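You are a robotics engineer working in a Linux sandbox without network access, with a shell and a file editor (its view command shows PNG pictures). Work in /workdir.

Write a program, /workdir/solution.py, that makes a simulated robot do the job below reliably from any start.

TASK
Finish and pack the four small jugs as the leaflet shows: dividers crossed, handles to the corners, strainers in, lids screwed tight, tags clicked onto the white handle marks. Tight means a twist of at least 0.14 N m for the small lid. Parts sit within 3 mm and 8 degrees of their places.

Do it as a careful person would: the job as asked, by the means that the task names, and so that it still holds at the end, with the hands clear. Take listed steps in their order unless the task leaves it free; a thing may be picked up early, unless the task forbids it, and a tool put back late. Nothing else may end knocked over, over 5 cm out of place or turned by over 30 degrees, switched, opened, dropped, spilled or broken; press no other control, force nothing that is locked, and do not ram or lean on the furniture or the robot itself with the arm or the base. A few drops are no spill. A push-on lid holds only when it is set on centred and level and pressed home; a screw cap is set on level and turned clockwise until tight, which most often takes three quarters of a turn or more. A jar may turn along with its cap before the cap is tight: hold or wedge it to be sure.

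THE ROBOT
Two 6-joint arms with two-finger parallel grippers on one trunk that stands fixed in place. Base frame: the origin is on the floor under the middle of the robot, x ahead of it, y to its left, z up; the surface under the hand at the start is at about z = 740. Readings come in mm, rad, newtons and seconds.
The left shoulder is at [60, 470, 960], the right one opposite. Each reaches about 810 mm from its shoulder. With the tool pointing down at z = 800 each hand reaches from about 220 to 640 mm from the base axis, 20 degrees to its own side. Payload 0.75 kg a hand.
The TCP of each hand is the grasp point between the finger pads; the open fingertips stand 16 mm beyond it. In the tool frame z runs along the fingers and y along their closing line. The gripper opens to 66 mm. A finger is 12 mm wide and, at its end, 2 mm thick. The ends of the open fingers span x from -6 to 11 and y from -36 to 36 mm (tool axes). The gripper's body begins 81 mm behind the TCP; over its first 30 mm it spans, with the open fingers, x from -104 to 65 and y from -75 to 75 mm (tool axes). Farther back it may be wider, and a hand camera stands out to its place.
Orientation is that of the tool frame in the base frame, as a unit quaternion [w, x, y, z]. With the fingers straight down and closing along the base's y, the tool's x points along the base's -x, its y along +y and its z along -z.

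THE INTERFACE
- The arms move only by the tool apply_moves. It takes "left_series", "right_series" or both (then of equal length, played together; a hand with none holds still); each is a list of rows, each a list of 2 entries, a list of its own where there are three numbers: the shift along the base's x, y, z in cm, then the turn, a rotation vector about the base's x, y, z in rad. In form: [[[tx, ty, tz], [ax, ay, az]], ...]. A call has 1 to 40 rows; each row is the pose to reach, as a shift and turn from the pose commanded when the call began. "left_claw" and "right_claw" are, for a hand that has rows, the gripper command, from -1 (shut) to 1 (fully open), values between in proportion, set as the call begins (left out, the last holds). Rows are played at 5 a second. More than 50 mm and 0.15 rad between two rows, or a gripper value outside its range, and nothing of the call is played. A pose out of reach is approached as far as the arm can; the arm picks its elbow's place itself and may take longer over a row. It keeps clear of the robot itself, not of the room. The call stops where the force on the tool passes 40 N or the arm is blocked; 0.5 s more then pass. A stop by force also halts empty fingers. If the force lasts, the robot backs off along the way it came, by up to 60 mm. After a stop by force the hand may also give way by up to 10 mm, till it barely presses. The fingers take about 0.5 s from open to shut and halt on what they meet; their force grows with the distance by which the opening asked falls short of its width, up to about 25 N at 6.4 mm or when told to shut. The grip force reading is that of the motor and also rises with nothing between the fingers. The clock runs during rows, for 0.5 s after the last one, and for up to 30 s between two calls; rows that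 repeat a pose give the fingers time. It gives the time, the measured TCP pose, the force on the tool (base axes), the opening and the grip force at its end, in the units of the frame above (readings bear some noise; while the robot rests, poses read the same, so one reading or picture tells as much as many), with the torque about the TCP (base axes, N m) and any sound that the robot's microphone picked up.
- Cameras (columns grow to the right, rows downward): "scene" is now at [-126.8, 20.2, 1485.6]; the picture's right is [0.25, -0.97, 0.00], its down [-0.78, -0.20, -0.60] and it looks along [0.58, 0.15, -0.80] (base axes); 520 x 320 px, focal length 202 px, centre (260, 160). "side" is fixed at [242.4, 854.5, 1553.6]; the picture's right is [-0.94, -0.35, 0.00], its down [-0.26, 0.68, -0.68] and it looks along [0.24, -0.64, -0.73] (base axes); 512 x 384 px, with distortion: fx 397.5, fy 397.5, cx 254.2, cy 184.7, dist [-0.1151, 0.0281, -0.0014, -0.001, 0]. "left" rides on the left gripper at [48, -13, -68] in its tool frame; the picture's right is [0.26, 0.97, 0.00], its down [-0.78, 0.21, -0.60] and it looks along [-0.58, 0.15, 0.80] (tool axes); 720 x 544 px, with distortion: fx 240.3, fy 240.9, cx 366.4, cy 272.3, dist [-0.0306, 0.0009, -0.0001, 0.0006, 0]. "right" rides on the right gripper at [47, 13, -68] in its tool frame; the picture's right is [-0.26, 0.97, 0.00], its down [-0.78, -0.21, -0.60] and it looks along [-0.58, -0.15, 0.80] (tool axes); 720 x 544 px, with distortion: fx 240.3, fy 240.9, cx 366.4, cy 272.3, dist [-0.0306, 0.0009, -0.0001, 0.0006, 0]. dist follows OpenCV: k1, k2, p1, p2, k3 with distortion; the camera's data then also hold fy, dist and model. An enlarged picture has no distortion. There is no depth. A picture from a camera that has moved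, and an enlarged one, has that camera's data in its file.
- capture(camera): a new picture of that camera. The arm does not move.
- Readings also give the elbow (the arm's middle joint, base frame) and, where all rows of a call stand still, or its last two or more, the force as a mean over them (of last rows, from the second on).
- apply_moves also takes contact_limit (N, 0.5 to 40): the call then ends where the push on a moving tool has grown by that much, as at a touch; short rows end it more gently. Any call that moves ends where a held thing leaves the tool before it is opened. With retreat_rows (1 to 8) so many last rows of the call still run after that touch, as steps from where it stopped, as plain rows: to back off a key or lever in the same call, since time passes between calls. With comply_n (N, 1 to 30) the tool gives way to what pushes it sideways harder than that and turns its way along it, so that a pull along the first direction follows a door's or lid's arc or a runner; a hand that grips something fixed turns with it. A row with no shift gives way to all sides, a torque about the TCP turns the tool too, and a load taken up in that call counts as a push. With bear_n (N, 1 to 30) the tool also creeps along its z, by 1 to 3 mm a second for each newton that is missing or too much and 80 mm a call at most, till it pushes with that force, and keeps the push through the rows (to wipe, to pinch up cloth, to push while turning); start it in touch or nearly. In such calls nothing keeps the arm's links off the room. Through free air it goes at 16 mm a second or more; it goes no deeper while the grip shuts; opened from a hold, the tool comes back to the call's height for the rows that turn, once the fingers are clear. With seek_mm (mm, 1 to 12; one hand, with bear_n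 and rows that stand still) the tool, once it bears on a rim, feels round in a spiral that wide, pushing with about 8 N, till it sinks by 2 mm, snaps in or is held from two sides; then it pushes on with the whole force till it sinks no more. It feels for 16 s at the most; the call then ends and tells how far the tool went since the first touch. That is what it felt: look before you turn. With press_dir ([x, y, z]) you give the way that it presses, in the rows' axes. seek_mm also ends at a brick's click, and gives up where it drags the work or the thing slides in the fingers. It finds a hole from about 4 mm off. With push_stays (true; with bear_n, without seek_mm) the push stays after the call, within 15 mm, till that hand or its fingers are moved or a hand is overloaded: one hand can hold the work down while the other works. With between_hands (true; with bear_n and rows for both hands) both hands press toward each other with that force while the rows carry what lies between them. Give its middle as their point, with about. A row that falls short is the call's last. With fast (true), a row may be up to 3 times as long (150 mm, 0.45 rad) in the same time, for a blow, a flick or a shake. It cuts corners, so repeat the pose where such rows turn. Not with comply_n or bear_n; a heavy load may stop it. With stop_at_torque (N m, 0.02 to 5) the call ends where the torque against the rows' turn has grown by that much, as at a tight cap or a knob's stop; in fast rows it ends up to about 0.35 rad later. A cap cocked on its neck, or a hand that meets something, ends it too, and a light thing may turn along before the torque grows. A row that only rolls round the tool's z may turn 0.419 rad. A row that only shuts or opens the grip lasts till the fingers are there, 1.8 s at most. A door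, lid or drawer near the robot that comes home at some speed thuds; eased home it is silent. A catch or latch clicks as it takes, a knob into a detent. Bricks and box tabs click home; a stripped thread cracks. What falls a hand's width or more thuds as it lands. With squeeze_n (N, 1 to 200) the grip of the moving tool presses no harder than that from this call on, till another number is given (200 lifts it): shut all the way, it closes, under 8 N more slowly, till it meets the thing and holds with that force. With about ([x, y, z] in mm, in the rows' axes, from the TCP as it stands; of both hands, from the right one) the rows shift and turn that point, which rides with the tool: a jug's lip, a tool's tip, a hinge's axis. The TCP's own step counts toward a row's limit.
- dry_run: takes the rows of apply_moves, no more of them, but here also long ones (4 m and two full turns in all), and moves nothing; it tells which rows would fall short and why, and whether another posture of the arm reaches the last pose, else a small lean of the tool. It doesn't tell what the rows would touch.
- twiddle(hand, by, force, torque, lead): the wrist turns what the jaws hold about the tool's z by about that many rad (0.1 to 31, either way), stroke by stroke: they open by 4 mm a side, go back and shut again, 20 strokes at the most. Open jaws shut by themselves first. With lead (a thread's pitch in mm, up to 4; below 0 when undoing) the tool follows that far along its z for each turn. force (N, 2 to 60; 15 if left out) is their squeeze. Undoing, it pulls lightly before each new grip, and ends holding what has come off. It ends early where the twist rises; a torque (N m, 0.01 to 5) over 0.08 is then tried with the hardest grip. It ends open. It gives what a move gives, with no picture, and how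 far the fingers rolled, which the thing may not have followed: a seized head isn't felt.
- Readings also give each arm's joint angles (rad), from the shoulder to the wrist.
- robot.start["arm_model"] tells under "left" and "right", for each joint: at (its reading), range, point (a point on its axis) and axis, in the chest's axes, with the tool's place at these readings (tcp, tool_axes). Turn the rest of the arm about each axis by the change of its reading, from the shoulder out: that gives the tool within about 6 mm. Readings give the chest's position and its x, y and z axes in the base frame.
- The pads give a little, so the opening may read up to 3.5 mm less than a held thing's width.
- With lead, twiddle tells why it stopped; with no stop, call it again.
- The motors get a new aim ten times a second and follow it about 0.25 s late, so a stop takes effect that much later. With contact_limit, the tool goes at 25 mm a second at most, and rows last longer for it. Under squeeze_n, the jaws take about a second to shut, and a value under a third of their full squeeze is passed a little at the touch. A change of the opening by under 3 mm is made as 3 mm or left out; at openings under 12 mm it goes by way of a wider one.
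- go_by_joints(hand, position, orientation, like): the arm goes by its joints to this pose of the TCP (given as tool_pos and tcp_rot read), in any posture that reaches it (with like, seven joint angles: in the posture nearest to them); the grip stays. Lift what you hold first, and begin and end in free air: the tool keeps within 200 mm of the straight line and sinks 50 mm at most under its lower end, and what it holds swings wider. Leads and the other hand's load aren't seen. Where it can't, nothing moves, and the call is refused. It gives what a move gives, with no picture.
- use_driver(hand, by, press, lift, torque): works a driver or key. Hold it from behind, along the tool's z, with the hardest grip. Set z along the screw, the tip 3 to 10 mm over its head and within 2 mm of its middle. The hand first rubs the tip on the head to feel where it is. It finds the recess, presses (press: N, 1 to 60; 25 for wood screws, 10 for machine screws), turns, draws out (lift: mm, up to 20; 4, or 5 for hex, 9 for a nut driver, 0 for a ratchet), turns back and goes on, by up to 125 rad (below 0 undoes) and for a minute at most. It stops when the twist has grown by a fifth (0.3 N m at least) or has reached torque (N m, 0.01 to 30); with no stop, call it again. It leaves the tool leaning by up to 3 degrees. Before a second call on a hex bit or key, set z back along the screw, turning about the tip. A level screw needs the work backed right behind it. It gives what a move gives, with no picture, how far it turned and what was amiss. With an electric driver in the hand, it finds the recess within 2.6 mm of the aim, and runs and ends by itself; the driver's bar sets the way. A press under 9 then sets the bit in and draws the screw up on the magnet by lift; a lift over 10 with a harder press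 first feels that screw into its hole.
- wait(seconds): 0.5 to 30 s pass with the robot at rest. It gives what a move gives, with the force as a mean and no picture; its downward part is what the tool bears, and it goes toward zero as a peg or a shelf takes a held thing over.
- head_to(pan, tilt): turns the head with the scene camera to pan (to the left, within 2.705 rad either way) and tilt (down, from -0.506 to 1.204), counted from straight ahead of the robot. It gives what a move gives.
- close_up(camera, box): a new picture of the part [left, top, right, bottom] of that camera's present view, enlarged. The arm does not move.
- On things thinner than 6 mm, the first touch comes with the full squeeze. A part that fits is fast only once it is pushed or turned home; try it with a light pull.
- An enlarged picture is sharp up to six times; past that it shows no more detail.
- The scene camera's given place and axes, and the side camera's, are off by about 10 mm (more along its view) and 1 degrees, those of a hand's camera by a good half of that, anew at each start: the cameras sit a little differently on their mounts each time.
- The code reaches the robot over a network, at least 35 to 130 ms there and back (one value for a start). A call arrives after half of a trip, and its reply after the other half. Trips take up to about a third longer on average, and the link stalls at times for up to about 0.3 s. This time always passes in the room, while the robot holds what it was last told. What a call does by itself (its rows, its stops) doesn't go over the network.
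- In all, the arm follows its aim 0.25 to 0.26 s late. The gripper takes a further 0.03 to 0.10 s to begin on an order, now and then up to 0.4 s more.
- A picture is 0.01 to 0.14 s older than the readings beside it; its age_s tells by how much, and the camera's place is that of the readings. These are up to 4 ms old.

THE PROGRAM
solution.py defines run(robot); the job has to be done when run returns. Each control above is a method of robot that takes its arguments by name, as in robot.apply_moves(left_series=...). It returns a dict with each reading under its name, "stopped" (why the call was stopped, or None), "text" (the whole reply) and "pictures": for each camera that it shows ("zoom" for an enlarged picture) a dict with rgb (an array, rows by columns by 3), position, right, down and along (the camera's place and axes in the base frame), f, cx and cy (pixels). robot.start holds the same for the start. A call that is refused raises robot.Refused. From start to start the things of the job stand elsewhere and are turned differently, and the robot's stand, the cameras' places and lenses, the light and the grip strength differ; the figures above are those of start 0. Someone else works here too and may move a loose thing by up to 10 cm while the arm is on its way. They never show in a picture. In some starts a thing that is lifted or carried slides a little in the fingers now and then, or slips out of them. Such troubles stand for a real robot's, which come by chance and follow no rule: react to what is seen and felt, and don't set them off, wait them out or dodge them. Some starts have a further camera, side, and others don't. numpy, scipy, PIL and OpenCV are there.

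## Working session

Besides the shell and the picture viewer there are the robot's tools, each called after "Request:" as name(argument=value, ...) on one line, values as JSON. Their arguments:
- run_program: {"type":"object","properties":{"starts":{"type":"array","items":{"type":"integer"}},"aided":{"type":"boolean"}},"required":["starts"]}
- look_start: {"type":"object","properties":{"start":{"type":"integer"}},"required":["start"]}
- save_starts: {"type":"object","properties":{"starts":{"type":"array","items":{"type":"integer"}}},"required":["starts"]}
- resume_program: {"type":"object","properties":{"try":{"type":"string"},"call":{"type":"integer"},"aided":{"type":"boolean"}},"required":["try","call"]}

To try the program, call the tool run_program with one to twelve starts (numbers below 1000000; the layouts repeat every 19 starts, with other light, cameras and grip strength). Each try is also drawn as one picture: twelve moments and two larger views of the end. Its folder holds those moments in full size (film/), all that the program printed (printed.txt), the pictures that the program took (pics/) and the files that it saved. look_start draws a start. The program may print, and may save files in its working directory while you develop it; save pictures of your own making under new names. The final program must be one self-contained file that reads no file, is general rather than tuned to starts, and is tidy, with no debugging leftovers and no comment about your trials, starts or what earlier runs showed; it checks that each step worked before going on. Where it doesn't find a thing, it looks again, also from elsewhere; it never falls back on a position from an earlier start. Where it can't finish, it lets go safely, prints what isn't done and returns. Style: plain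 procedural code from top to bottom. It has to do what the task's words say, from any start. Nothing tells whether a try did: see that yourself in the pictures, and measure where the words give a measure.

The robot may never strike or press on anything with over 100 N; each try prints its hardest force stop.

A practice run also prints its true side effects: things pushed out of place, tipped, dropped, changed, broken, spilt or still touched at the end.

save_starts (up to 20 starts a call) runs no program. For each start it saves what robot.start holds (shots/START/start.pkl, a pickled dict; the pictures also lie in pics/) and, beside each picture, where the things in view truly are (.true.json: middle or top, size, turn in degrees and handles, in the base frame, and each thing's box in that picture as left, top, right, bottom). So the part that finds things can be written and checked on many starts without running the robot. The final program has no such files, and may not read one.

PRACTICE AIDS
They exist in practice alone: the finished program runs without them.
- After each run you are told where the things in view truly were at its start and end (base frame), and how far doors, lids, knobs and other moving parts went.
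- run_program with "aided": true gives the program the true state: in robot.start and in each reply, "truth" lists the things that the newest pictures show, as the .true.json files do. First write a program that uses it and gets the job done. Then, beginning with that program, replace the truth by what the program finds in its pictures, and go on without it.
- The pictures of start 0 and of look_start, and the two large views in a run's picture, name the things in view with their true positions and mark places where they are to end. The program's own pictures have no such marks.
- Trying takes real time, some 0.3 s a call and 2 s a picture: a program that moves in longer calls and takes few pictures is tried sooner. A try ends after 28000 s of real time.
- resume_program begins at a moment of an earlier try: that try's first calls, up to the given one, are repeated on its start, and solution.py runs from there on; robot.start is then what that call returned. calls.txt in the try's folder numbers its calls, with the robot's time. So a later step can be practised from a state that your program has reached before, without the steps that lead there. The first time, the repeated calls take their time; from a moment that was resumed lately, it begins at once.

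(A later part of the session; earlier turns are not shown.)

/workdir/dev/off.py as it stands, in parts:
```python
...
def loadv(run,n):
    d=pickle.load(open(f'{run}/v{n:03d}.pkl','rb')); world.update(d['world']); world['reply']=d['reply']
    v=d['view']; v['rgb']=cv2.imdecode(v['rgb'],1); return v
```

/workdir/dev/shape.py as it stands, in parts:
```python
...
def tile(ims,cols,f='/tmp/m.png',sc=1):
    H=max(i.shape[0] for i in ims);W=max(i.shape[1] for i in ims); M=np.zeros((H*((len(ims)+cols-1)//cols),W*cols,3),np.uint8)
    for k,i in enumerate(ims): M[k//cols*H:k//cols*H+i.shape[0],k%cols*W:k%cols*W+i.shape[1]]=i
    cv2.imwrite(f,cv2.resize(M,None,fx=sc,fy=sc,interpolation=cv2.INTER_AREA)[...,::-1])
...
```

```bash
cd /workdir && cat src/20_camera.py src/30_edges.py
```

```text
# ---------------------------------------------------------------- pictures

def given_pose(picture):
    """The camera's pose as the robot tells it: x to the right, y down, z along the view."""
    pose = shift(*picture["position"])
    axes = np.c_[picture["right"], picture["down"], picture["along"]]
    pose[:3, :3] = Rotation.from_matrix(axes).as_matrix()
    return pose


def project(view, points, pose=None):
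    """Pixels of points in the base frame; nan for those behind or far beside the camera."""
    seen = carry(inverse(view["pose"] if pose is None else pose), points)
    flat = seen[..., :2] / np.maximum(seen[..., 2:], 1e-6)
    square = np.minimum((flat ** 2).sum(-1, keepdims=True), 10.0)
    k1, k2, p1, p2, _ = view["dist"]
    bent = (flat * (1 + k1 * square + k2 * square ** 2 + 2 * flat @ [[p2], [p1]]) + square * [p2, p1])
    return np.where(square < 6, bent * view["focus"] + view["centre"], np.nan)


def sight(view, pixels):
    """Directions of pixels in the camera's own axes."""
    flat = (np.asarray(pixels, float).reshape(-1, 2) - view["centre"]) / view["focus"]
    flat = cv2.undistortPoints(flat[:, None], np.eye(3), view["dist"])[:, 0]
    return unit(np.c_[flat, np.ones(len(flat))])


def at_height(view, pixels, z):
    """The points at a height that the pixels show."""
    rays = sight(view, pixels) @ view["pose"][:3, :3].T
    eye = view["pose"][:3, 3]
    return eye + rays * (z - eye[2]) / np.minimum(rays[:, 2:], -1e-3)


def lens_of(picture):
    return {"focus": np.array([picture["f"], picture.get("fy", picture["f"])]),
            "centre": np.array([picture["cx"], picture["cy"]]) - 0.5,
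            "dist": np.array(picture.get("dist", np.zeros(5)), float),
            "size": np.array(picture["rgb"].shape[1::-1])}


def view_of(camera, picture):
    """A picture with the true pose of its camera."""
    view = dict(lens_of(picture), camera=camera, rgb=picture["rgb"])
    view["tools"] = {hand: tool(hand) for hand in HANDS}
    view["gaps"] = {hand: gap(hand) for hand in HANDS}
    if camera in HANDS:
        arm = world[camera]
        view["joints"] = joints_for(camera, arm["given offset"] @ given_pose(picture) @ inverse(arm["given mount"]))
        view["tools"][camera] = chain(camera, view["joints"] + arm["zero"])[2]
        view["pose"] = view["tools"][camera] @ arm["mount"]
    else:
        view["pose"] = given_pose(picture) @ world.get("head error", np.eye(4))
    view["given"] = given_pose(picture)  # DBG
    keep(view)  # DBG
    return view


def look(camera, points=None):
    """A new view; given points, it is enlarged as far as they all stay in it."""
    if points is not None:
        lens = world[camera]["lens"]
        pixels = np.clip(np.nan_to_num(project(lens, points, tool(camera) @ world[camera]["mount"])), 0, lens["size"])
        half = lens["size"] / 2 * max(0.25, (np.ptp(pixels, axis=0) / lens["size"]).max())
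        if half[0] < 0.4 * lens["size"][0]:
            middle = np.clip((pixels.min(0) + pixels.max(0)) / 2, half, lens["size"] - half)
            corners = [int(value) for value in np.r_[middle - half, middle + half]]
            return view_of(camera, world["robot"].close_up(camera=camera, box=corners)["pictures"]["zoom"])
    return view_of(camera, world["robot"].capture(camera=camera)["pictures"][camera])


# ---------------------------------------------------------------- calibration of the arms

def spots(view):
    """Distinct spots of a hand camera's picture, away from the dark fingers."""
    dark = (cv2.blur(view["rgb"], (5, 5)).max(2) < 60).astype(np.uint8)
    dark = cv2.dilate(cv2.morphologyEx(dark, cv2.MORPH_OPEN, np.ones((7, 7))), np.ones((13, 13)))
    grey = cv2.cvtColor(view["rgb"], cv2.COLOR_RGB2GRAY)
    finder = cv2.SIFT_create(1200, contrastThreshold=0.015, enable_precise_upscale=True)
    points, marks = finder.detectAndCompute(grey, 1 - dark)
    return (sight(view, [point.pt for point in points]), np.array([point.size for point in points]),
            np.sqrt(marks / marks.sum(1, keepdims=True)))


def matched_rays(views):
    """Pairs of rays that show the same spot in two views, with the views' numbers and a weight."""
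    found = [spots(view) for view in views]
    pairs = []
    for (i, (rays_a, size_a, marks_a)), (j, (rays_b, size_b, marks_b)) in itertools.combinations(enumerate(found), 2):
        unlike = 1 - marks_a @ marks_b.T
        best, two = unlike.argmin(1), np.partition(unlike, 1, axis=1)
        good = two[:, 0] < 0.6 * two[:, 1]
        if views[i]["camera"] == views[j]["camera"]:
            good &= np.linalg.norm(rays_a - rays_b[best], axis=1) > 0.015
        if good.sum() < 12:
            continue
        a, b = rays_a[good], rays_b[best[good]]
        agree = cv2.findEssentialMat(a[:, :2] / a[:, 2:], b[:, :2] / b[:, 2:], np.eye(3), cv2.RANSAC, 0.99, 0.005)[1]
        if agree is not None and agree.sum() >= 12:
            size = np.maximum(size_a[good], size_b[best[good]])
            pairs.append((i, j, *(x[agree[:, 0] > 0] for x in (a, b, 1 / np.maximum(1, size / 5)))))
    return pairs


def adjust_arms(views, known):
    """Finds each joint's zero and each hand camera's mount, so that matched rays meet.

    known: for each hand, the information matrix of its mount.
    """
    pairs = matched_rays(views)
    spread = np.r_[np.tile([1.5, 1.5, 1.5, 3, 1.5, 2, 6, 6, 6, 0.6, 0.6, 0.6], 2), np.full(6 * len(views), 0.06)]
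    prior, errors = np.diag(spread ** -2.0), np.zeros(len(spread))
    prior[6:12, 6:12] += known["left"]
    prior[18:24, 18:24] += known["right"]
    for blur in np.maximum(0.08 * 0.7 ** np.arange(22), 0.0025):
        poses, slopes = [], []
        for k, view in enumerate(views):
            hand = view["camera"]
            own, jitter = 12 * HANDS.index(hand), 24 + 6 * k
            joints = view["joints"] + np.radians(errors[own:own + 6] + errors[jitter:jitter + 6])
            held = chain(hand, joints)[2]
            pose = held @ twist(errors[own + 6:own + 12]) @ world[hand]["mount"]
            slope = np.zeros((6, len(errors)))
            slope[:, own:own + 6] = slope[:, jitter:jitter + 6] = np.radians(jacobian(hand, joints, pose[:3, 3]))
            slope[:3, own + 6:own + 9] = held[:3, :3]
            slope[:3, own + 9:own + 12] = np.radians(np.cross(held[:3, :3].T, pose[:3, 3] - held[:3, 3]).T)
            slope[3:, own + 9:own + 12] = np.radians(held[:3, :3])
            poses.append(pose)
            slopes.append(slope)
        normal, pull, fitting = prior.copy(), prior @ errors, 0
        for i, j, a, b, trust in pairs:
            a, b = a @ poses[i][:3, :3].T, b @ poses[j][:3, :3].T
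            base = poses[j][:3, 3] - poses[i][:3, 3]
            across, by_a, by_b = np.cross(a, b), np.cross(base, a), np.cross(b, base)
            scale = np.sqrt((by_a ** 2 + by_b ** 2).sum(1)) / trust
            miss = across @ base / scale
            across -= np.outer(across @ base, base) / (base @ base)
            slope = np.c_[-across, np.cross(a, by_b), across, np.cross(b, by_a)] / scale[:, None]
            weight = 0.3 / (blur * (1 + (miss / blur) ** 2)) ** 2
            both = np.r_[slopes[i], slopes[j]]
            normal += both.T @ (slope.T * weight @ slope) @ both
            pull += both.T @ (slope.T @ (weight * miss))
            fitting += np.sum(np.abs(miss) < blur)
        errors -= np.linalg.solve(normal, pull)
    trace("arms", fitting, sum(len(p[2]) for p in pairs), errors[:24], errors[24:].std())  # DBG
    world["cov"] = np.linalg.inv(normal)[:24, :24]  # DBG
    return errors[:24].reshape(2, 12), fitting


# ---------------------------------------------------------------- fitting outlines to pictures

# For each kind of edge, the ways in which the colour inside may differ from that outside.
BRIGHTER, YELLOWER, GREYER = (0.58, 0.58, 0.58), (0.15, 0.65, -0.75), (-0.75, 0.45, 0.48)
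DARKER, REDDER, BLUER = (-0.58, -0.58, -0.58), (0.8, -0.45, -0.4), (-0.1, -0.6, 0.8)
EDGE_KINDS = {"dark": (DARKER, DARKER), "bright": (BRIGHTER, BRIGHTER), "card": (YELLOWER, YELLOWER),
              "card top": (BRIGHTER, YELLOWER), "grey": (GREYER, GREYER), "grey top": (BRIGHTER, GREYER),
              "pink": ((0.8, 0.4, 0.45), BLUER), "red": (REDDER, REDDER), "any": (BRIGHTER, DARKER)}


def edge(points, along, outward, kind):
    """Rows of an outline: point, direction, the way out of the thing, and the two colour steps."""
    points = np.atleast_2d(points)
    return np.column_stack([np.broadcast_to(part, points.shape)
                            for part in (points, along, outward, *EDGE_KINDS[kind])])


def segment(start, end, outward, kind, spacing):
    start, end = np.array(start, float), np.array(end, float)
    count = max(1, int(round(np.linalg.norm(end - start) / spacing)))
    return edge(start + np.outer((np.arange(count) + 0.5) / count, end - start), unit(end - start), outward, kind)


def radial(degrees):
    angles = np.radians(np.atleast_1d(degrees))
    return np.column_stack([np.cos(angles), np.sin(angles), 0 * angles])


def circle(radius, z, degrees, kind, outward=(1, 0)):
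    """Points of a level circle; outward is given as its radial and upward part."""
    out = radial(degrees)
    return edge(radius * out + z * UP, np.cross(UP, out), outward[0] * out + outward[1] * UP, kind)


def flanks(profile, eye, kind, spacing):
    """The two side outlines of a turned shape, given as (z, radius) pairs."""
    profile = np.array(profile, float)
    z = np.arange(profile[0, 0] + spacing / 2, profile[-1, 0], spacing)
    radius = np.interp(z, *profile.T)
    slope = (np.interp(z + 1, *profile.T) - np.interp(z - 1, *profile.T)) / 2
    cosine = (radius + slope * (eye[2] - z)) / max(np.hypot(*eye[:2]), 1e-3)
    shown = np.abs(cosine) < 0.97
    z, radius, slope = z[shown, None], radius[shown, None], slope[shown, None]
    rows = []
    for side in (1, -1):
        out = radial(np.degrees(np.arctan2(eye[1], eye[0]) + side * np.arccos(cosine[shown])))
        points, normal = radius * out + z * UP, out - slope * UP
        rows.append(edge(points, unit(np.cross(normal, points - eye)), normal, kind))
    return np.concatenate(rows)


def moved(pose, rows):
    return np.column_stack([carry(pose, rows[:, :3]), rows[:, 3:6] @ pose[:3, :3].T,
                            rows[:, 6:9] @ pose[:3, :3].T, rows[:, 9:]])


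def hull(points):
    """A convex solid, as its planes."""
    return np.unique(ConvexHull(np.array(points, float)).equations.round(5), axis=0)


def box(low, high):
    return hull(list(itertools.product(*zip(low, high))))


def turned(*profile):
    """A convex solid with a profile of (z, radius) pairs."""
    return hull(np.concatenate([radius * radial(np.arange(0, 360, 20)) + z * UP for z, radius in profile]))


def blocked(solids, pose, eye, points):
    """Which lines of sight meet one of the solids."""
    back = inverse(pose)
    eye, way = carry(back, eye), (points - eye) @ pose[:3, :3]
    end = 1 - 1.0 / np.linalg.norm(way, axis=1)
    hit = np.zeros(len(points), bool)
    for planes in solids:
        closing = way @ planes[:, :3].T + 1e-9
        crossing = -(planes[:, :3] @ eye + planes[:, 3]) / closing
        enter = np.where(closing < 0, crossing, 0).max(1)
        hit |= enter < np.minimum(np.where(closing > 0, crossing, 1).min(1), end)
    return hit


def pose_in(view, thing):
    """Where a thing was when the picture was taken; a held thing rides with its hand."""
    for hand in HANDS:
        if world[hand]["held"] is thing:
            return view["tools"][hand] @ thing["grasp"]
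    return thing["pose"]


def in_sight(view, thing, pose, points):
    """Which points of a thing are in the picture, and hidden neither by things nor by the fingers."""
    eye = view["pose"][:3, 3]
    pixels = project(view, points)
    shown = ((pixels > 4) & (pixels < view["size"] - 5)).all(1)
    if thing["kind"] == "fingers":
        return shown
    bodies = [(SOLIDS[other["kind"]], pose_in(view, other)) for other in world["things"] if other is not thing]
    for hand in HANDS:
        bodies += hand_solids(view["tools"][hand], view["gaps"][hand], hand != view["camera"])
    for solids, place in bodies + [(SOLIDS[thing["kind"]], pose)]:
        shown &= ~blocked(solids, place, eye, points)
    return shown


def drawn(view, thing, pose):
    """The part of a thing's outline that shows in a view, in the thing's own frame."""
    eye = carry(inverse(pose), view["pose"][:3, 3])
    rows = finger_outline(view["gaps"][view["camera"]]) if thing["kind"] == "fingers" else OUTLINES[thing["kind"]](eye)
    return rows[in_sight(view, thing, pose, carry(pose, rows[:, :3]))]


def in_picture(view, rows):
    """Pixels of an outline, and the directions in the picture that lead out of the thing."""
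    pixels = project(view, rows[:, :3])
    along = unit(project(view, rows[:, :3] + 0.2 * rows[:, 3:6]) - pixels)
    across = along[:, ::-1] * [1, -1]
    outward = project(view, rows[:, :3] + 0.2 * rows[:, 6:9]) - pixels
    return pixels, across * np.where((across * outward).sum(1, keepdims=True) < 0, -1, 1)


def colour_slopes(view, blur):
    """How the colours change to the right and downward, relative to the brightness around."""
    if ("slopes", blur) not in view:
        rgb = view["rgb"].astype(np.float32)
        level = cv2.GaussianBlur(rgb.mean(2), (0, 0), 6 + 2 * blur)[..., None] + 40
        rgb = cv2.GaussianBlur(rgb, (0, 0), blur)
        view["slopes", blur] = [cv2.Sobel(rgb, -1, dx, 1 - dx) * ((0.6 + blur) / 4) / level for dx in (1, 0)]
    return view["slopes", blur]


def edge_strength(view, pixels, across, rows, blur):
    """For pixels (outline point, trial, 2), the size of a colour step of the right kind and direction."""
    where = np.nan_to_num(pixels, nan=-9).astype(np.float32)
    right, down = (cv2.remap(slope, where, None, cv2.INTER_LINEAR) for slope in colour_slopes(view, blur))
    x, y = across[..., :1].astype(np.float32), across[..., 1:].astype(np.float32)
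    step, sideways = -(right * x + down * y), right * y - down * x
    size = np.sqrt((step ** 2).sum(-1))
    kind = (step @ rows[:, 9:].reshape(-1, 2, 3).transpose(0, 2, 1).astype(np.float32)).max(-1)
    straight = size ** 2 / (size ** 2 + (sideways ** 2).sum(-1) + 1e-5)
    return size, np.clip(5 * (kind / (size + 1e-4) - 0.1), 0, 1) * straight ** 2


def nearest_edges(view, rows, reach):
    """For each outline point, how far out (pixels) the best fitting edge lies, and how sure that is."""
    pixels, across = in_picture(view, rows)
    offsets = np.arange(-np.ceil(reach) - 1, np.ceil(reach) + 1.1, 0.5)
    size, fitting = edge_strength(view, pixels[:, None] + offsets[:, None] * across[:, None], across[:, None], rows, 0.8)
    peak = (size[:, 2:-2] >= size[:, 1:-3]) & (size[:, 2:-2] > size[:, 3:-1])
    sure = (fitting * np.clip((size - 0.02) / (size + 0.05), 0, 1))[:, 2:-2] * peak
    best = (sure * np.exp(-(offsets[2:-2] / reach) ** 2)).argmax(1)
    each = np.arange(len(rows))
    before, at, after = (size[each, best + k] for k in (0, 2, 4))
    finer = np.clip(0.5 * (before - after) / np.minimum(before - 2 * at + after, -1e-6), -0.5, 0.5)
    return pixels, across, offsets[best + 2] + finer, sure[each, best]


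def fit(views, thing, spread, reach=4.0):
    """Fits a thing's pose to the edges in the views.

    spread: how unsure its shift (mm) and turn (degrees) are; reach: how far to look for edges (mm).
    Gives the nudge, its information matrix and the share of the outline that was found.
    """
    prior = np.diag(np.array(spread, float) ** -2)
    nudge = np.zeros(6)
    for share in (1, 1, 0.7, 0.5, 0.35, 0.25, 0.2, 0.2):
        matches = []
        for view in views:
            pose = nudged(pose_in(view, thing), nudge)
            rows = drawn(view, thing, pose)
            if len(rows) > 3:
                scale = view["focus"][0] / np.median(np.linalg.norm(carry(pose, rows[:, :3]) - view["pose"][:3, 3], axis=1))
                near = max(reach * share * scale, 1.5, 0.6 * scale)
                pixels, across, offset, sure = nearest_edges(view, moved(pose, rows), near)
                steps = [project(view, carry(nudged(pose, 0.1 * one), rows[:, :3])) for one in np.eye(6)]
                slope = np.nan_to_num(np.column_stack([((step - pixels) * across).sum(1) / 0.1 for step in steps]))
                matches.append(np.column_stack([slope, offset, sure, np.full((len(rows), 2), (near, max(0.5, 0.25 * scale)))]))
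        if not matches:
            return np.zeros(6), 0 * prior, 0.0
        slope, (offset, sure, near, noise) = np.concatenate(matches)[:, :6], np.concatenate(matches)[:, 6:].T
        change = np.zeros(6)
        for narrowing in (1, 0.6, 0.4, 0.4):
            weight = 0.3 * sure / noise ** 2 / (1 + ((offset - slope @ change) / (narrowing * near)) ** 2) ** 2
            information = slope.T * weight @ slope
            change = np.linalg.solve(information + prior, slope.T @ (weight * offset) - prior @ nudge)
        nudge += change
    found = (sure > 0.15) & (np.abs(offset - slope @ change) < 0.7 * near)
    trace("fit", thing["kind"], [v.get("n") for v in views], nudge, "sd", np.sqrt(np.diag(np.linalg.inv(information + prior))), "found %d/%d" % (found.sum(), len(found)))  # DBG
    return nudge, information, found.sum() / max(len(found), 15)


def scores(view, thing, pose, shifts, blur):
    """How well the outline fits when the pose is shifted by each of the shifts."""
    rows = moved(pose, drawn(view, thing, pose))
    if len(rows) < 8:
        return np.zeros(len(shifts))
    rows = rows[::len(rows) // 100 + 1]
    across = in_picture(view, rows)[1]
    size, fitting = edge_strength(view, project(view, rows[:, None, :3] + shifts), across[:, None], rows, blur)
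    return (fitting * size / (size + 0.12)).sum(0) / max(len(rows), 20)


def search(views, thing, reach, yaws=(0,), step=1.5):
    """The nudge within reach (mm) and the given turns that fits a thing's outline best, and its score."""
    grid = np.arange(-np.ceil(reach / step), np.ceil(reach / step) + 1) * step
    shifts = np.array([(x, y, 0) for x in grid for y in grid if np.hypot(x, y) <= reach + step / 2])
    best = (np.zeros(6), -1.0)
    for yaw in yaws:
        total = 0
        for view in views:
            pose = pose_in(view, thing) @ turn("z", yaw)
            scale = view["focus"][0] / np.linalg.norm(pose[:3, 3] - view["pose"][:3, 3])
            total = total + scores(view, thing, pose, shifts, max(0.8, round(0.4 * step * scale)))
        total = total / len(views) * (1 - 0.1 * (shifts ** 2).sum(1) / reach ** 2)
        if total.max() > best[1]:
            best = (np.r_[shifts[total.argmax()], 0, 0, yaw], total.max())
    trace("search", thing["kind"], best[0], float(best[1]))  # DBG
    return best
```

```bash
cd /workdir && cat src/40_shapes.py src/50_calibrate.py dev/dbg.py mk.py dev/off.py dev/shape.py dev/dims.py dev/e3.py
```

```text
# ---------------------------------------------------------------- shapes

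TIP = 16.0                      # the fingertips' z in the tool's frame
PAD_BACK, PAD_FRONT = -1.55, 8.4
PAD = (PAD_BACK + PAD_FRONT) / 2


def finger_section(depth):
    """The corners of the left finger at a depth behind its tip, with the fingers shut."""
    return [(x, y, TIP - depth) for x in (PAD_BACK - 0.356 * depth, PAD_FRONT + 0.2 * depth)
            for y in (0.1 * depth, 1.9 + 0.443 * depth)]


FINGER_CORNERS = (finger_section(0) + finger_section(62),
                  finger_section(34) + finger_section(62) + [(x, y, z) for x, z in ((26, -32), (26, -48), (20, -81), (-22, -81))
                                                             for y in (7, 32)])
FINGER = {side: [hull(np.array(corners) * (1, side, 1)) for corners in FINGER_CORNERS] for side in (1, -1)}
HAND_BODY = (((-104, -75, -111), (65, 75, -81)), ((30, -35, -90), (68, 35, -58)), ((-45, -45, -230), (45, 45, -111)))
BODY = [box(*corners) for corners in HAND_BODY]


def hand_solids(pose, opening, whole):
    return [(FINGER[side], pose @ shift(y=side * opening / 2)) for side in (1, -1)] + [(BODY, pose)] * whole


def finger_outline(opening):
    rows = []
    for side in (1, -1):
        near, far, farther = ((np.array(finger_section(depth)) + (0, opening / 2, 0)) * (1, side, 1) for depth in (0, 28, 50))
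        rows += [segment(near[3], far[3], (0.3, side, 0.3), "dark", 2), segment(near[0], farther[0], (-1, -side, 0), "dark", 3),
                 segment(near[0], near[2], (0, -side, 1), "dark", 1.5)]
    return np.concatenate(rows)


SOLIDS, OUTLINES = {}, {}


# ---------------------------------------------------------------- calibration

# Places of the tool (x, y, z, yaw, lean, toward) from which the hand cameras see the table from many sides.
SURVEY = {"left": ((380, 40, 1015, -32, 18, -139), (372, 0, 1000, -26, 25, -98), (420, 200, 1000, 40, 20, 0),
                   (550, 165, 985, 14, 12, -22), (540, 227, 992, -93, 19, 53), (384, 208, 1047, -81, 28, 8),
                   (460, 450, 1000, -22, 24, -90), (524, 495, 1000, -33, 23, -53)),
          "right": ((331, -132, 944, 41, 6, -22), (411, -73, 941, 79, 11, 13), (506, -135, 922, 8, 29, 121),
                    (521, -153, 905, 72, 17, -38), (510, -284, 1012, 61, 27, 55), (390, -172, 1028, -2, 18, -43))}
REST = {"left": pointing((260, 520, 1080), 0), "right": pointing((250, -440, 1020), 0)}


def adjust_mount(hand, views):
    """Sets a hand camera's mount so that the fingers are where its pictures show them."""
    fingers, arm = {"kind": "fingers", "pose": np.eye(4)}, world[hand]
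    for reach, step in ((18, 1.5), (1.5, 0.5)):
        own = [dict(view, pose=arm["mount"]) for view in views]
        grid = np.arange(-reach, reach + 0.1, step)
        shifts = np.array(list(itertools.product(grid, grid, grid)))
        total = sum(scores(view, fingers, np.eye(4), shifts, 1.6 * step) for view in own)
        arm["mount"] = shift(*-shifts[total.argmax()]) @ arm["mount"]
    nudge, information, found = fit([dict(view, pose=arm["mount"]) for view in views], fingers, (3, 3, 3, 0.5, 0.5, 0.5), 1.5)
    if found < 0.4:
        raise Trouble("the %s camera does not show its fingers" % hand)
    arm["mount"] = inverse(twist(nudge)) @ arm["mount"]
    return information / len(views)


def calibrate():
    """Measures how the joints' readings and the hand cameras' mounts are off."""
    views, known = [], {}
    for hand in HANDS:
        swing(hand, REST[hand])
    for hand in HANDS:
        for k, place in enumerate(SURVEY[hand]):
            swing(hand, pointing(place[:3], *place[3:]), claw=-0.1 if k % 3 == 1 else 1.0)
            views.append(look(hand))
        swing(hand, REST[hand], claw=1.0)
        known[hand] = adjust_mount(hand, [view for view in views if view["camera"] == hand])
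    errors, fitting = adjust_arms(views, known)
    if fitting < 200:
        raise Trouble("the hand cameras show too little to measure the arms")
    for hand, error in zip(HANDS, errors):
        world[hand]["zero"] = np.radians(error[:6])
        world[hand]["mount"] = twist(error[6:]) @ world[hand]["mount"]
        trace("mount", hand, between(world[hand]["given mount"], world[hand]["mount"]))  # DBG
    for view in views:
        hand = view["camera"]
        view["tools"][hand] = chain(hand, view["joints"] + world[hand]["zero"])[2]
        view["pose"] = view["tools"][hand] @ world[hand]["mount"]
    return views


import pickle as _pickle, time as _time
_log = {"n": 0, "f": None, "t0": _time.time()}
def _fmt(a):
    if isinstance(a, np.ndarray): return np.array2string(a, precision=2, suppress_small=True, max_line_width=250).replace("\n", "")
    if isinstance(a, float): return "%.2f" % a
    return str(a)
def trace(*a):
    if _log.get("off"):
        if _log["off"] == "print": print(*map(_fmt, a))
        return
    if _log["f"] is None: _log["f"] = open("log.txt", "w")
    r = world["reply"]
    if a[0] == "play":
        h = a[1]; _log["calls"] = _log.get("calls", 0) + 1
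        extra = [l for l in r["text"].split("\n") if not l.startswith(("t:", "left", "right", "chest", "head"))]
        a = a + ("at", tool(h)[:3, 3], "lag", between(world[h]["aim"], read_pose(h)), "F", r[h + "_ft_force"], "M", r[h + "_moment"], "gap", gap(h), r[h + "_gripper_force"], extra or "")
    _log["f"].write("%.1f " % r.get("t", -1) + " ".join(map(_fmt, a)) + "\n"); _log["f"].flush()
def keep(view):
    if _log.get("off"): return
    _log["n"] += 1; view["n"] = _log["n"]
    st = {k: world[k] for k in world if k not in ("robot", "reply", "cov")}
    _pickle.dump({"view": dict(view, rgb=cv2.imencode(".png", view["rgb"])[1]), "world": st, "reply": {k: v for k, v in world["reply"].items() if k not in ("pictures", "arm_model")}}, open("v%03d.pkl" % _log["n"], "wb"))
    trace("view", _log["n"], view["camera"])
import faulthandler as _fh
_LIMIT = 2700
def _watch():
    if _log.get("off"): return
    if _time.time() - _log["t0"] > _LIMIT: raise SystemExit("watchdog: total time")
    _fh.dump_traceback_later(240, exit=True)
class _Counted:
    """counts calls, keeps truth"""
    def __init__(s, robot): s._r = robot; s.start = robot.start; s.Refused = robot.Refused
    def __getattr__(s, name):
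        f = getattr(s._r, name)
        def call(**kw):
            _watch(); r = f(**kw); _log["call"] = _log.get("call", 0) + 1
            if r.get("truth"): _log["truth"] = r["truth"]
            _log["last"] = r
            return r
        return call
def checkpoint(name):
    if _log.get("off"): return
    st = {k: world[k] for k in world if k not in ("robot", "reply", "cov")}
    _pickle.dump({"world": st, "call": _log.get("call", 0), "n": _log["n"], "reply": {k: v for k, v in world["reply"].items() if k not in ("pictures", "arm_model")}}, open("cp_%s.pkl" % name, "wb"))
    trace("checkpoint", name, "call", _log.get("call", 0))
def begin(robot):
    """dev entry: set up afresh or from an embedded checkpoint"""
    _watch(); robot = _Counted(robot)
    if _RESUME is None:
        set_up(robot); return None
    import base64
    d = _pickle.loads(base64.b64decode(_RESUME)); world.clear(); world.update(d["world"]); world.update(robot=robot, reply=d["reply"])
    _log["call"] = d["call"]; _log["n"] = d["n"]
    return d
_RESUME = None
#!/usr/bin/env python
"""mk.py main.py [checkpoint.pkl] : dev build;  mk.py final : final build"""
import sys,glob,base64,pickle,re
src=''.join(open(f).read() for f in sorted(glob.glob('src/*.py')))
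if sys.argv[1]=='final':
    out=''.join(l for l in src.splitlines(True) if not l.rstrip().endswith('# DBG'))
else:
    out=src+open('dev/dbg.py').read()
    if len(sys.argv)>2:
        b=open(sys.argv[2],'rb').read(); out+='_RESUME=%r\n'%base64.b64encode(b).decode(); print('resume at call',pickle.loads(b)['call'])
    out+=open(sys.argv[1]).read()
compile(out,'solution.py','exec'); open('solution.py','w').write(out); print(len(out.splitlines()),'lines')
# offline access to the sources
import glob,pickle,sys,os
os.environ.setdefault('OMP_NUM_THREADS','1'); os.environ.setdefault('OPENBLAS_NUM_THREADS','1')
exec(compile(''.join(open(f).read() for f in sorted(glob.glob('/workdir/src/*.py')))+open('/workdir/dev/dbg.py').read(),'all','exec'))
_log['off']='print'
np.set_printoptions(suppress=True,linewidth=200,precision=2)
class FakeRobot: pass
def fake(start):
    r=FakeRobot(); r.start=pickle.load(open(f'/workdir/shots/{start%19}/start.pkl','rb')); set_up(r)
def old(f):
    p=pickle.load(open(f,'rb')); world['reply']=p['state']
    cam=min(HANDS,key=lambda h:np.linalg.norm(p['position']-p['state'][h+'_tool_pos']))
    return view_of(cam,p)
def loadv(run,n):
    d=pickle.load(open(f'{run}/v{n:03d}.pkl','rb')); world.update(d['world']); world['reply']=d['reply']
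    v=d['view']; v['rgb']=cv2.imdecode(v['rgb'],1); return v
from scipy.optimize import least_squares
def overlay(view,rowsets,f=None,scale=1,reach=None):
    im=cv2.resize(view['rgb'],None,fx=scale,fy=scale,interpolation=cv2.INTER_CUBIC)
    for rows in rowsets:
        if len(rows)==0: continue
        for p in project(view,rows[:,:3]):
            if np.isfinite(p).all(): cv2.circle(im,tuple(int(v) for v in ((p+0.5)*scale-0.5)*16),16,(0,255,0),-1,cv2.LINE_AA,4)
    if f: cv2.imwrite(f,im[...,::-1])
    return im
def show(view,things=None,f=None,scale=1):
    return overlay(view,[moved(pose_in(view,t),drawn(view,t,pose_in(view,t))) for t in (things or world['things'])],f,scale)
def tile(ims,cols,f='/tmp/m.png',sc=1):
    H=max(i.shape[0] for i in ims);W=max(i.shape[1] for i in ims); M=np.zeros((H*((len(ims)+cols-1)//cols),W*cols,3),np.uint8)
    for k,i in enumerate(ims): M[k//cols*H:k//cols*H+i.shape[0],k%cols*W:k%cols*W+i.shape[1]]=i
    cv2.imwrite(f,cv2.resize(M,None,fx=sc,fy=sc,interpolation=cv2.INTER_AREA)[...,::-1])
def shapefit(items,x0,sd,reaches):
    """items: list of (view, fn(x)->rows in base frame with constant count, visible fn(rows))"""
    x=np.array(x0,float); sd=np.array(sd,float)
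    for reach in reaches:
        A=np.diag(sd**-2); b=-(x-x0)/sd**2; tot=[]
        for view,fn,vis,idx in items:
            rows=fn(x); ok=vis(rows,x); r=rows[ok]
            if len(r)<3: continue
            px,ac,off,sure=nearest_edges(view,r,reach); J=np.zeros((len(r),len(x)))
            for k in idx:
                d=x.copy(); d[k]+=sd[k]*1e-3; J[:,k]=((project(view,fn(d)[ok][:,:3])-px)*ac).sum(1)/(sd[k]*1e-3)
            w=sure/(1+(off/(0.5*reach))**2)**2; A+=J.T*w@J; b+=J.T@(w*off); tot+=list(off[sure>0.2])
        x+=np.linalg.solve(A,b)
    print('n',len(tot),'mad px',1.48*np.median(np.abs(tot))); return x,np.sqrt(np.diag(np.linalg.inv(A)))
def warp(view,pose,axes,lo,hi,at,ppm,grid=10):
    """picture on the plane of the thing's frame spanned by two axes (a right, b up), third coordinate = at"""
    a,b=axes; c=3-a-b; W=int((hi[0]-lo[0])*ppm); H=int((hi[1]-lo[1])*ppm)
    P=np.zeros((H,W,3)); P[...,a]=lo[0]+np.arange(W)/ppm; P[...,b]=(hi[1]-np.arange(H)/ppm)[:,None]; P[...,c]=at
    im=cv2.remap(view['rgb'],np.nan_to_num(project(view,carry(pose,P)),nan=-9).astype(np.float32),None,cv2.INTER_CUBIC); im=(255*(im/255.)**.7).astype(np.uint8); o=im.copy()
    for x in np.arange(np.ceil(lo[0]/grid)*grid,hi[0],grid): cv2.line(o,(int((x-lo[0])*ppm),0),(int((x-lo[0])*ppm),H),(0,255,0))
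    for y in np.arange(np.ceil(lo[1]/grid)*grid,hi[1],grid): cv2.line(o,(0,int((hi[1]-y)*ppm)),(W,int((hi[1]-y)*ppm)),(0,255,0))
    im=cv2.addWeighted(im,.7,o,.3,0)
    for x in np.arange(np.ceil(lo[0]/grid)*grid,hi[0],grid): cv2.putText(im,'%d'%x,(int((x-lo[0])*ppm)-8,H-3),0,.35,(255,255,0))
    for y in np.arange(np.ceil(lo[1]/grid)*grid,hi[1],grid): cv2.putText(im,'%d'%y,(0,int((hi[1]-y)*ppm)+4),0,.35,(255,255,0))
    return im
def jugpose(x,y,yaw): return standing(x,y,740,yaw)@shift(20)
exec(open('dev/off.py').read()); exec(open('dev/shape.py').read())
_log['off']=True
def dimfit(kind,P,fn,items,solid,reaches=(1.5,1,1,.7,.7,.5,.5),sc=0.75,cols=3):
    names=list(P); x=np.array([P[n][0] for n in names],float); sd=[max(P[n][1],1e-4) for n in names]; n0=len(x)
    SOLIDS[kind]=solid; OUTLINES[kind]=lambda eye:fn(dict(zip(names,x)),eye); poses=[]
    for v,pose,*yw in items:
        t=dict(kind=kind,pose=pose); world['things']=[t]
        t['pose']=nudged(t['pose'],search([v],t,12,yw[0] if yw else (0,),1)[0]); nd,_,f=fit([v],t,(3,3,3,.2,.2,3),2); t['pose']=nudged(t['pose'],nd); poses.append(t['pose']); print(between(pose,t['pose']),f)
    X=np.r_[x,np.zeros(6*len(items))]; X0=X.copy(); SD=np.r_[sd,np.tile([3,3,3,.15,.15,3],len(items))]
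    for k,(v,pose,*_) in enumerate(items): X0[n0+6*k+2]=pose[2,3]-poses[k][2,3]+2; X0[n0+6*k+3:n0+6*k+5]=between(poses[k],pose)[3:5]
    for reach in reaches:
        A=np.diag(SD**-2.); b=-(X-X0)/SD**2; ims=[]; res=[]
        for k,(v,*_) in enumerate(items):
            def f(X):
                pose=nudged(poses[k],X[n0+6*k:n0+6*k+6]); return moved(pose,fn(dict(zip(names,X)),carry(inverse(poses[k]),v['pose'][:3,3]))),pose
            rows,pose=f(X); t=dict(kind=kind,pose=pose); world['things']=[t]; ok=in_sight(v,t,pose,rows[:,:3]); s=v['focus'][0]/np.linalg.norm(rows[:,:3].mean(0)-v['pose'][:3,3])
            px,ac,off,sure=nearest_edges(v,rows[ok],max(2,reach*s)); J=np.zeros((ok.sum(),len(X)))
            for i in list(range(n0))+list(range(n0+6*k,n0+6*k+6)):
                d=X.copy(); d[i]+=1e-3; r2=f(d)[0]
                if len(r2)==len(rows): J[:,i]=((project(v,r2[ok][:,:3])-px)*ac).sum(1)/1e-3
            w=sure/(1+(off/(.5*max(2,reach*s)))**2)**2; A+=J.T*w@J; b+=J.T@(w*off); res+=list(off[sure>.2]/s)
            im=v['rgb'].copy()
            for p,su in zip(px,sure): cv2.circle(im,tuple(int(q*16) for q in p),22,(0,255,0) if su>.15 else (0,80,255),-1,cv2.LINE_AA,4)
            ims.append(im)
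        X+=np.linalg.solve(A,b)
    s=np.sqrt(np.diag(np.linalg.inv(A))); print(kind,'mad mm %.2f'%(1.48*np.median(np.abs(res))),' '.join('%s=%.2f(%.2f)'%z for z in zip(names,X,s)))
    print('dz',np.array([poses[k][2,3]+X[n0+6*k+2]-items[k][1][2,3] for k in range(len(items))])); tile(ims,cols,sc=sc)
def ring(pts,kind,sp):
    pts=np.array(pts,float); return np.concatenate([segment(a,b,np.cross(b-a,UP),kind,sp) for a,b in zip(pts,np.roll(pts,-1,0))])
r9,r10='runs/009_start0','runs/010_start0'
if sys.argv[1]=='jug':
    def fn(p,eye):
        A=np.arange(0,360,8.); az=np.degrees(np.arctan2(eye[1],eye[0])); near=az+np.arange(-64,65,8.)
        return np.concatenate([circle(p['rim'],p['zrim'],A[4:-3],'grey top'),circle(p['mouth'],172,A[5:-4],'bright',(-1,0)),circle(p['neck'],p['zneck'],A,'dark'),
          flanks([(141,p['c0']),(155,p['c1']),(169,p['c2'])],eye,'grey',4),
          flanks([(10,p['b10']),(30,44),(50,p['b50']),(70,p['b70']),(90,p['b90']),(110,p['b110']),(132,p['b132'])],eye,'pink',5),
          circle(p['rs'],p['zs'],near,'pink',(0,1)),circle(p['rb'],p['zb'],near,'pink',(0,-1)),
          ring([(-p['m1'],-p['mw'],p['zm']),(-p['m0'],-p['mw'],p['zm']),(-p['m0'],p['mw'],p['zm']),(-p['m1'],p['mw'],p['zm'])],'bright',2),
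          *[segment((-p['hx'],s*p['hy'],65),(-p['hx'],s*p['hy'],145),(0,s,0),'grey',8) for s in (1,-1) if abs(eye[1])<0.3*abs(eye[0])],
          *[segment((-p['hx']+s*p['ht'],0,65),(-p['hx']+s*p['ht'],0,145),(s,0,0),'grey',8) for s in (1,-1) if abs(eye[0]+80)<0.3*abs(eye[1])]])
    P=dict(rim=(29.5,1),zrim=(171.5,.3),mouth=(23.5,1),neck=(15.5,1),zneck=(155,3),c0=(30,1),c1=(29,1),c2=(29.5,1),b10=(44,1),b50=(44,1),b70=(43,1),b90=(41.5,1),b110=(38,1),b132=(31,1),rs=(31,1),zs=(133,2),rb=(44,1),zb=(8,2),m0=(47.2,1),m1=(55.8,1),mw=(6.2,1),zm=(169,1),hx=(79,1),hy=(7,1),ht=(4.5,1))
    sol=[turned((0,42),(60,42),(100,38),(135,28.5)),turned((135,27),(150,27)),box((-83,-6,60),(-75,6,155)),box((-75,-6,160),(-28,6,167.5)),box((-44,-7,147),(-25,7,160))]
    I=[(loadv(r9,15),shift(9,4)@jugpose(353,533,-5),range(-6,7,3)),(loadv(r9,24),jugpose(566,418,19)),(loadv(r9,22),jugpose(632,583,-9)),(loadv(r9,23),jugpose(632,583,-9))]+[(loadv(r9,n),jugpose(383,412,-2)) for n in (19,20,21)]+[(loadv('runs/008_start0',18),jugpose(383,412,-2)),(loadv('runs/008_start0',17),jugpose(632,583,-9))]
    dimfit('jug',P,fn,I,sol,sc=.7)
if sys.argv[1]=='lid':
    def fn(p,eye):
        A=np.arange(0,360,8.); az=np.degrees(np.arctan2(eye[1],eye[0])); near=az+np.arange(-64,65,8.)
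        lv=[(p['l0'],p['w0'],p['z0']),(-32,p['w1'],p['z1']),(-41,p['w2'],31),(-p['l1'],3,31)]; lv=np.array(lv); lv=np.r_[lv,lv[::-1]*(1,-1,1)]
        return np.concatenate([circle(p['top'],p['ztop'],A[abs(A-180)>20],'bright'),flanks([(14,29.5),(24,29.5)],eye,'red',3),circle(29.5,p['zb'],near,'red',(0,-1))[:99*int(eye[2]<np.hypot(*eye[:2]))],
           flanks([(1,p['plug']),(12,p['plug'])],eye,'grey',3),ring(lv,'grey',2.5)])
    P=dict(top=(29.2,1),ztop=(26,2),zb=(13,2),plug=(22,1),l0=(4,1),l1=(43.5,1),w0=(6,1),w1=(7.3,1),w2=(5.8,1),z0=(30,1),z1=(31,.3))
    L=standing(311.5,-275,740,31)
    I=[(loadv(r10,n),L,range(-6,7,3)) for n in (18,19,20,21)]+[(loadv(r9,n),standing(311,36,740,38)@shift(7)) for n in (28,29)]
    dimfit('lid',P,fn,I,[turned((13.5,28.5),(25,28.5)),box((-42,-5,28),(3,5,29.5))],sc=.7)
if sys.argv[1]=='strainer':
    def fn(p,eye):
        A=np.arange(0,360,10.)
        return np.concatenate([circle(21,54,A,'any'),circle(p['hole'],54,A,'any',(-1,0)),flanks([(4,p['r']),(46,p['r'])],eye,'grey',3),circle(p['r'],p['zb'],np.degrees(np.arctan2(eye[1],eye[0]))+np.arange(-60,61,12.),'grey',(0,-1))])
    I=[(loadv(r10,n),standing(515,-258,740,0)) for n in (22,23)]+[(loadv(r9,n),standing(404,26,740,0)) for n in (30,31,32)]
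    dimfit('strainer',dict(hole=(12.6,1),r=(13.7,1),zb=(2.5,1)),fn,I,[turned((3,13),(52,13)),turned((52.3,20.5),(53.5,20.5))],sc=.7)
if sys.argv[1]=='tag':
    EDGE_KINDS['yellow']=((0.5,0.35,-0.8),)*2
    def fn(p,eye):
        w=p['w']; A=np.radians(np.arange(20,341,10.)); o=np.c_[np.sin(A),0*A,np.cos(A)]; a=p['a']
        R=[ring([(-a,-w,0),(a,-w,0),(a,w,0),(-a,w,0)],'yellow',1.5)]
        R+=[segment((s*a,-w,-3),(s*a,-w,-p['strap']),(s,0,0),'yellow',2) for s in (1,-1)]+[segment((-a,-w,-p['strap']),(a,-w,-p['strap']),(0,0,-1),'yellow',2)]
        R+=[segment((-a,w,-p['leg']),(-a,w,-3),(0,1,0),'yellow',2),segment((-a,w,-p['leg']),(-a,p['wi'],-p['leg']),(0,0,-1),'yellow',1)]
        R+=[edge(18*o+(0,-p['yd'],-p['zd']),np.cross(o,(0,1,0)),o,'any')[:99*int(eye[1]<-30)]]
        return np.concatenate(R)
    T=standing(460,-14,808,-90)
    dimfit('tag',dict(w=(10.7,1),a=(4,1),strap=(22,1),leg=(14,2),wi=(8.3,.1),yd=(10,1),zd=(37,1)),fn,[(loadv(r10,n),T) for n in (15,16,17)],[box((-3.5,-10,-2.5),(3.5,10,-.5)),box((-3.5,-10,-21),(3.5,-8.5,-1)),box((-50,-7,-11.5),(50,7,-2.5))],sc=.7)
def shot(h,target,toward,lean,dist,rad,safe,x=22):
    P=pointing(target,toward,lean,toward)@shift(-x,0,-dist)
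    if leeway(h,P)<0: trace('skip',target,toward,lean,leeway(h,P)); return
    for _ in (0,):
        a=tool(h).copy(); b=P.copy(); a[2,3]=max(a[2,3],safe); b[2,3]=max(b[2,3],safe)
        for m in (a,b):
            while leeway(h,m)<0: m[:3,3]-=5*radial(bearing(h,m[:3,3]))[0]
        go(h,a); swing(h,b); go(h,P)
    pts=np.array(target)+rad*np.r_[np.eye(3),-np.eye(3)]
    v=look(h,pts); trace('shot',v['n'],target,toward,lean)
def run(robot):
    begin(robot)
    J=(373,531); L=(312,-268)
    swing('left',pointing((380,60,950),0))
    shot('left',(460,-14,795),-90,25,70,35,900); shot('left',(460,-14,795),0,25,75,35,900); shot('left',(460,-14,795),-45,30,75,35,900)
    go('left',shift(-50,50,120)@tool('left')); swing('left',REST['left'])
    for tw,ln in ((0,0),(90,0)): shot('right',(L[0],L[1],765),tw,ln,65,55,900)
    for tw,ln in ((90,55),(45,45),(80,68)): shot('right',(L[0],L[1],760),tw,ln,100,55,900,x=10)
    shot('right',(515,-258,770),60,55,100,40,900,x=10); shot('right',(515,-258,770),20,50,100,40,900,x=10); shot('right',(515,-258,780),0,0,60,35,900)
    for tw,ln in ((90,0),(90,30),(-90,0),(0,20),(20,45),(150,20)): shot('right',(460,-176,795),tw,ln,75,35,900)
    shot('right',(460,-176,792),90,68,110,32,900,x=10); shot('right',(460,-176,795),100,65,110,32,900,x=10)
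    for tw,ln in ((0,25),(60,20),(90,20)): shot('right',(535,-90,820),tw,ln,110,130,920)
    shot('right',(535,-90,815),10,40,70,35,920); shot('right',(618,-72,790),30,35,140,140,920)
    P=pointing((420,-100,900),30); go('right',shift(-30,-30,40)@tool('right')); swing('right',P)
    R=[]
    def rec(k): R.append((k,joints_for('right',world['right']['aim']),read_joints('right')))
    for i in range(10): play('right',[world['right']['aim']]); rec('zero1')
    for i in range(6): play('right',[world['right']['aim']]*8); rec('zero8')
    for i in range(4): world['reply']=world['robot'].wait(seconds=1); rec('wait')
    for i in range(12): play('right',[shift(z=-2)@world['right']['aim']]); rec('down')
    for i in range(12): play('right',[shift(-.2,.2,0)@world['right']['aim']]); rec('side')
    for i in range(8): play('right',[shift(-.2,.2,0)@world['right']['aim']],contact_limit=30); rec('sidecl')
    _pickle.dump(R,open('R.pkl','wb'))
```

View /workdir/start0/pics/000_scene.png

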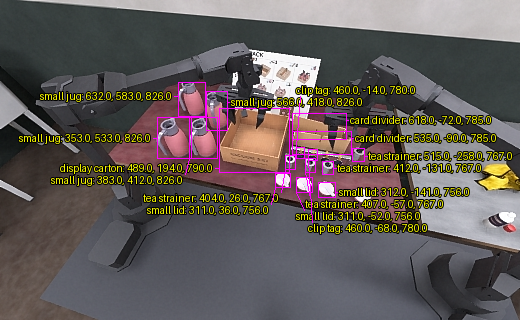

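View /workdir/start0/pics/000_side.png

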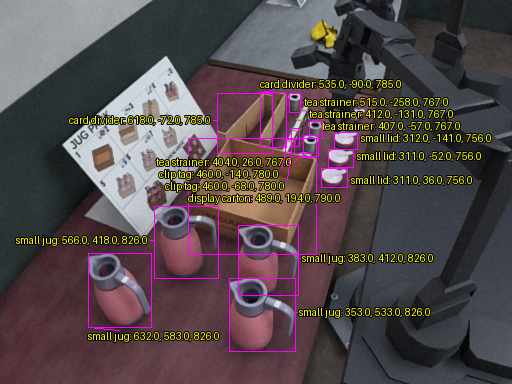

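```bash
cd /workdir && cat > /tmp/a.py <<'E'
exec(open('dev/off.py').read()); exec(open('dev/shape.py').read())
r='runs/008_start0'
tile([loadv(r,n)['rgb'] for n in (1,3,4,7,9,11,13,19,20)],3,sc=0.9)
E
timeout 100 python /tmp/a.py; ls runs/003_start0 runs/003_start0/pics runs/004_start0/pics runs/002_start0/pics | head -80
```

```text
runs/002_start0/pics:
000_left.json
000_left.png
000_right.json
000_right.png
000_scene.json
000_scene.png
000_side.json
000_side.png
003_scene.json
003_scene.png
004_zoom.json
004_zoom.png
005_zoom.json
005_zoom.png
006_zoom.json
006_zoom.png
007_zoom.json
007_zoom.png
008_zoom.json
008_zoom.png

runs/003_start0:
L_jug1.pkl
L_jug1.png
L_jug1z.pkl
L_jug1z.png
L_jug2.pkl
L_jug2.png
L_jug2z.pkl
L_jug2z.png
L_leaf.pkl
L_leaf.png
L_leaf0.pkl
L_leaf0.png
L_leaf1.pkl
L_leaf1.png
L_leaf2.pkl
L_leaf2.png
L_leaf3.pkl
L_leaf3.png
R_a.pkl
R_a.png
R_b.pkl
R_b.png
R_bz.pkl
R_bz.png
R_c.pkl
R_c.png
calls.txt
film
film.png
pics
printed.txt
solution.py

runs/003_start0/pics:
000_left.json
000_left.png
000_right.json
000_right.png
000_scene.json
000_scene.png
000_side.json
000_side.png
002_left.json
002_left.png
003_zoom.json
003_zoom.png
004_zoom.json
004_zoom.png
005_zoom.json
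005_zoom.png
006_zoom.json
006_zoom.png
009_left.json
009_left.png
010_zoom.json
010_zoom.png
012_left.json
```

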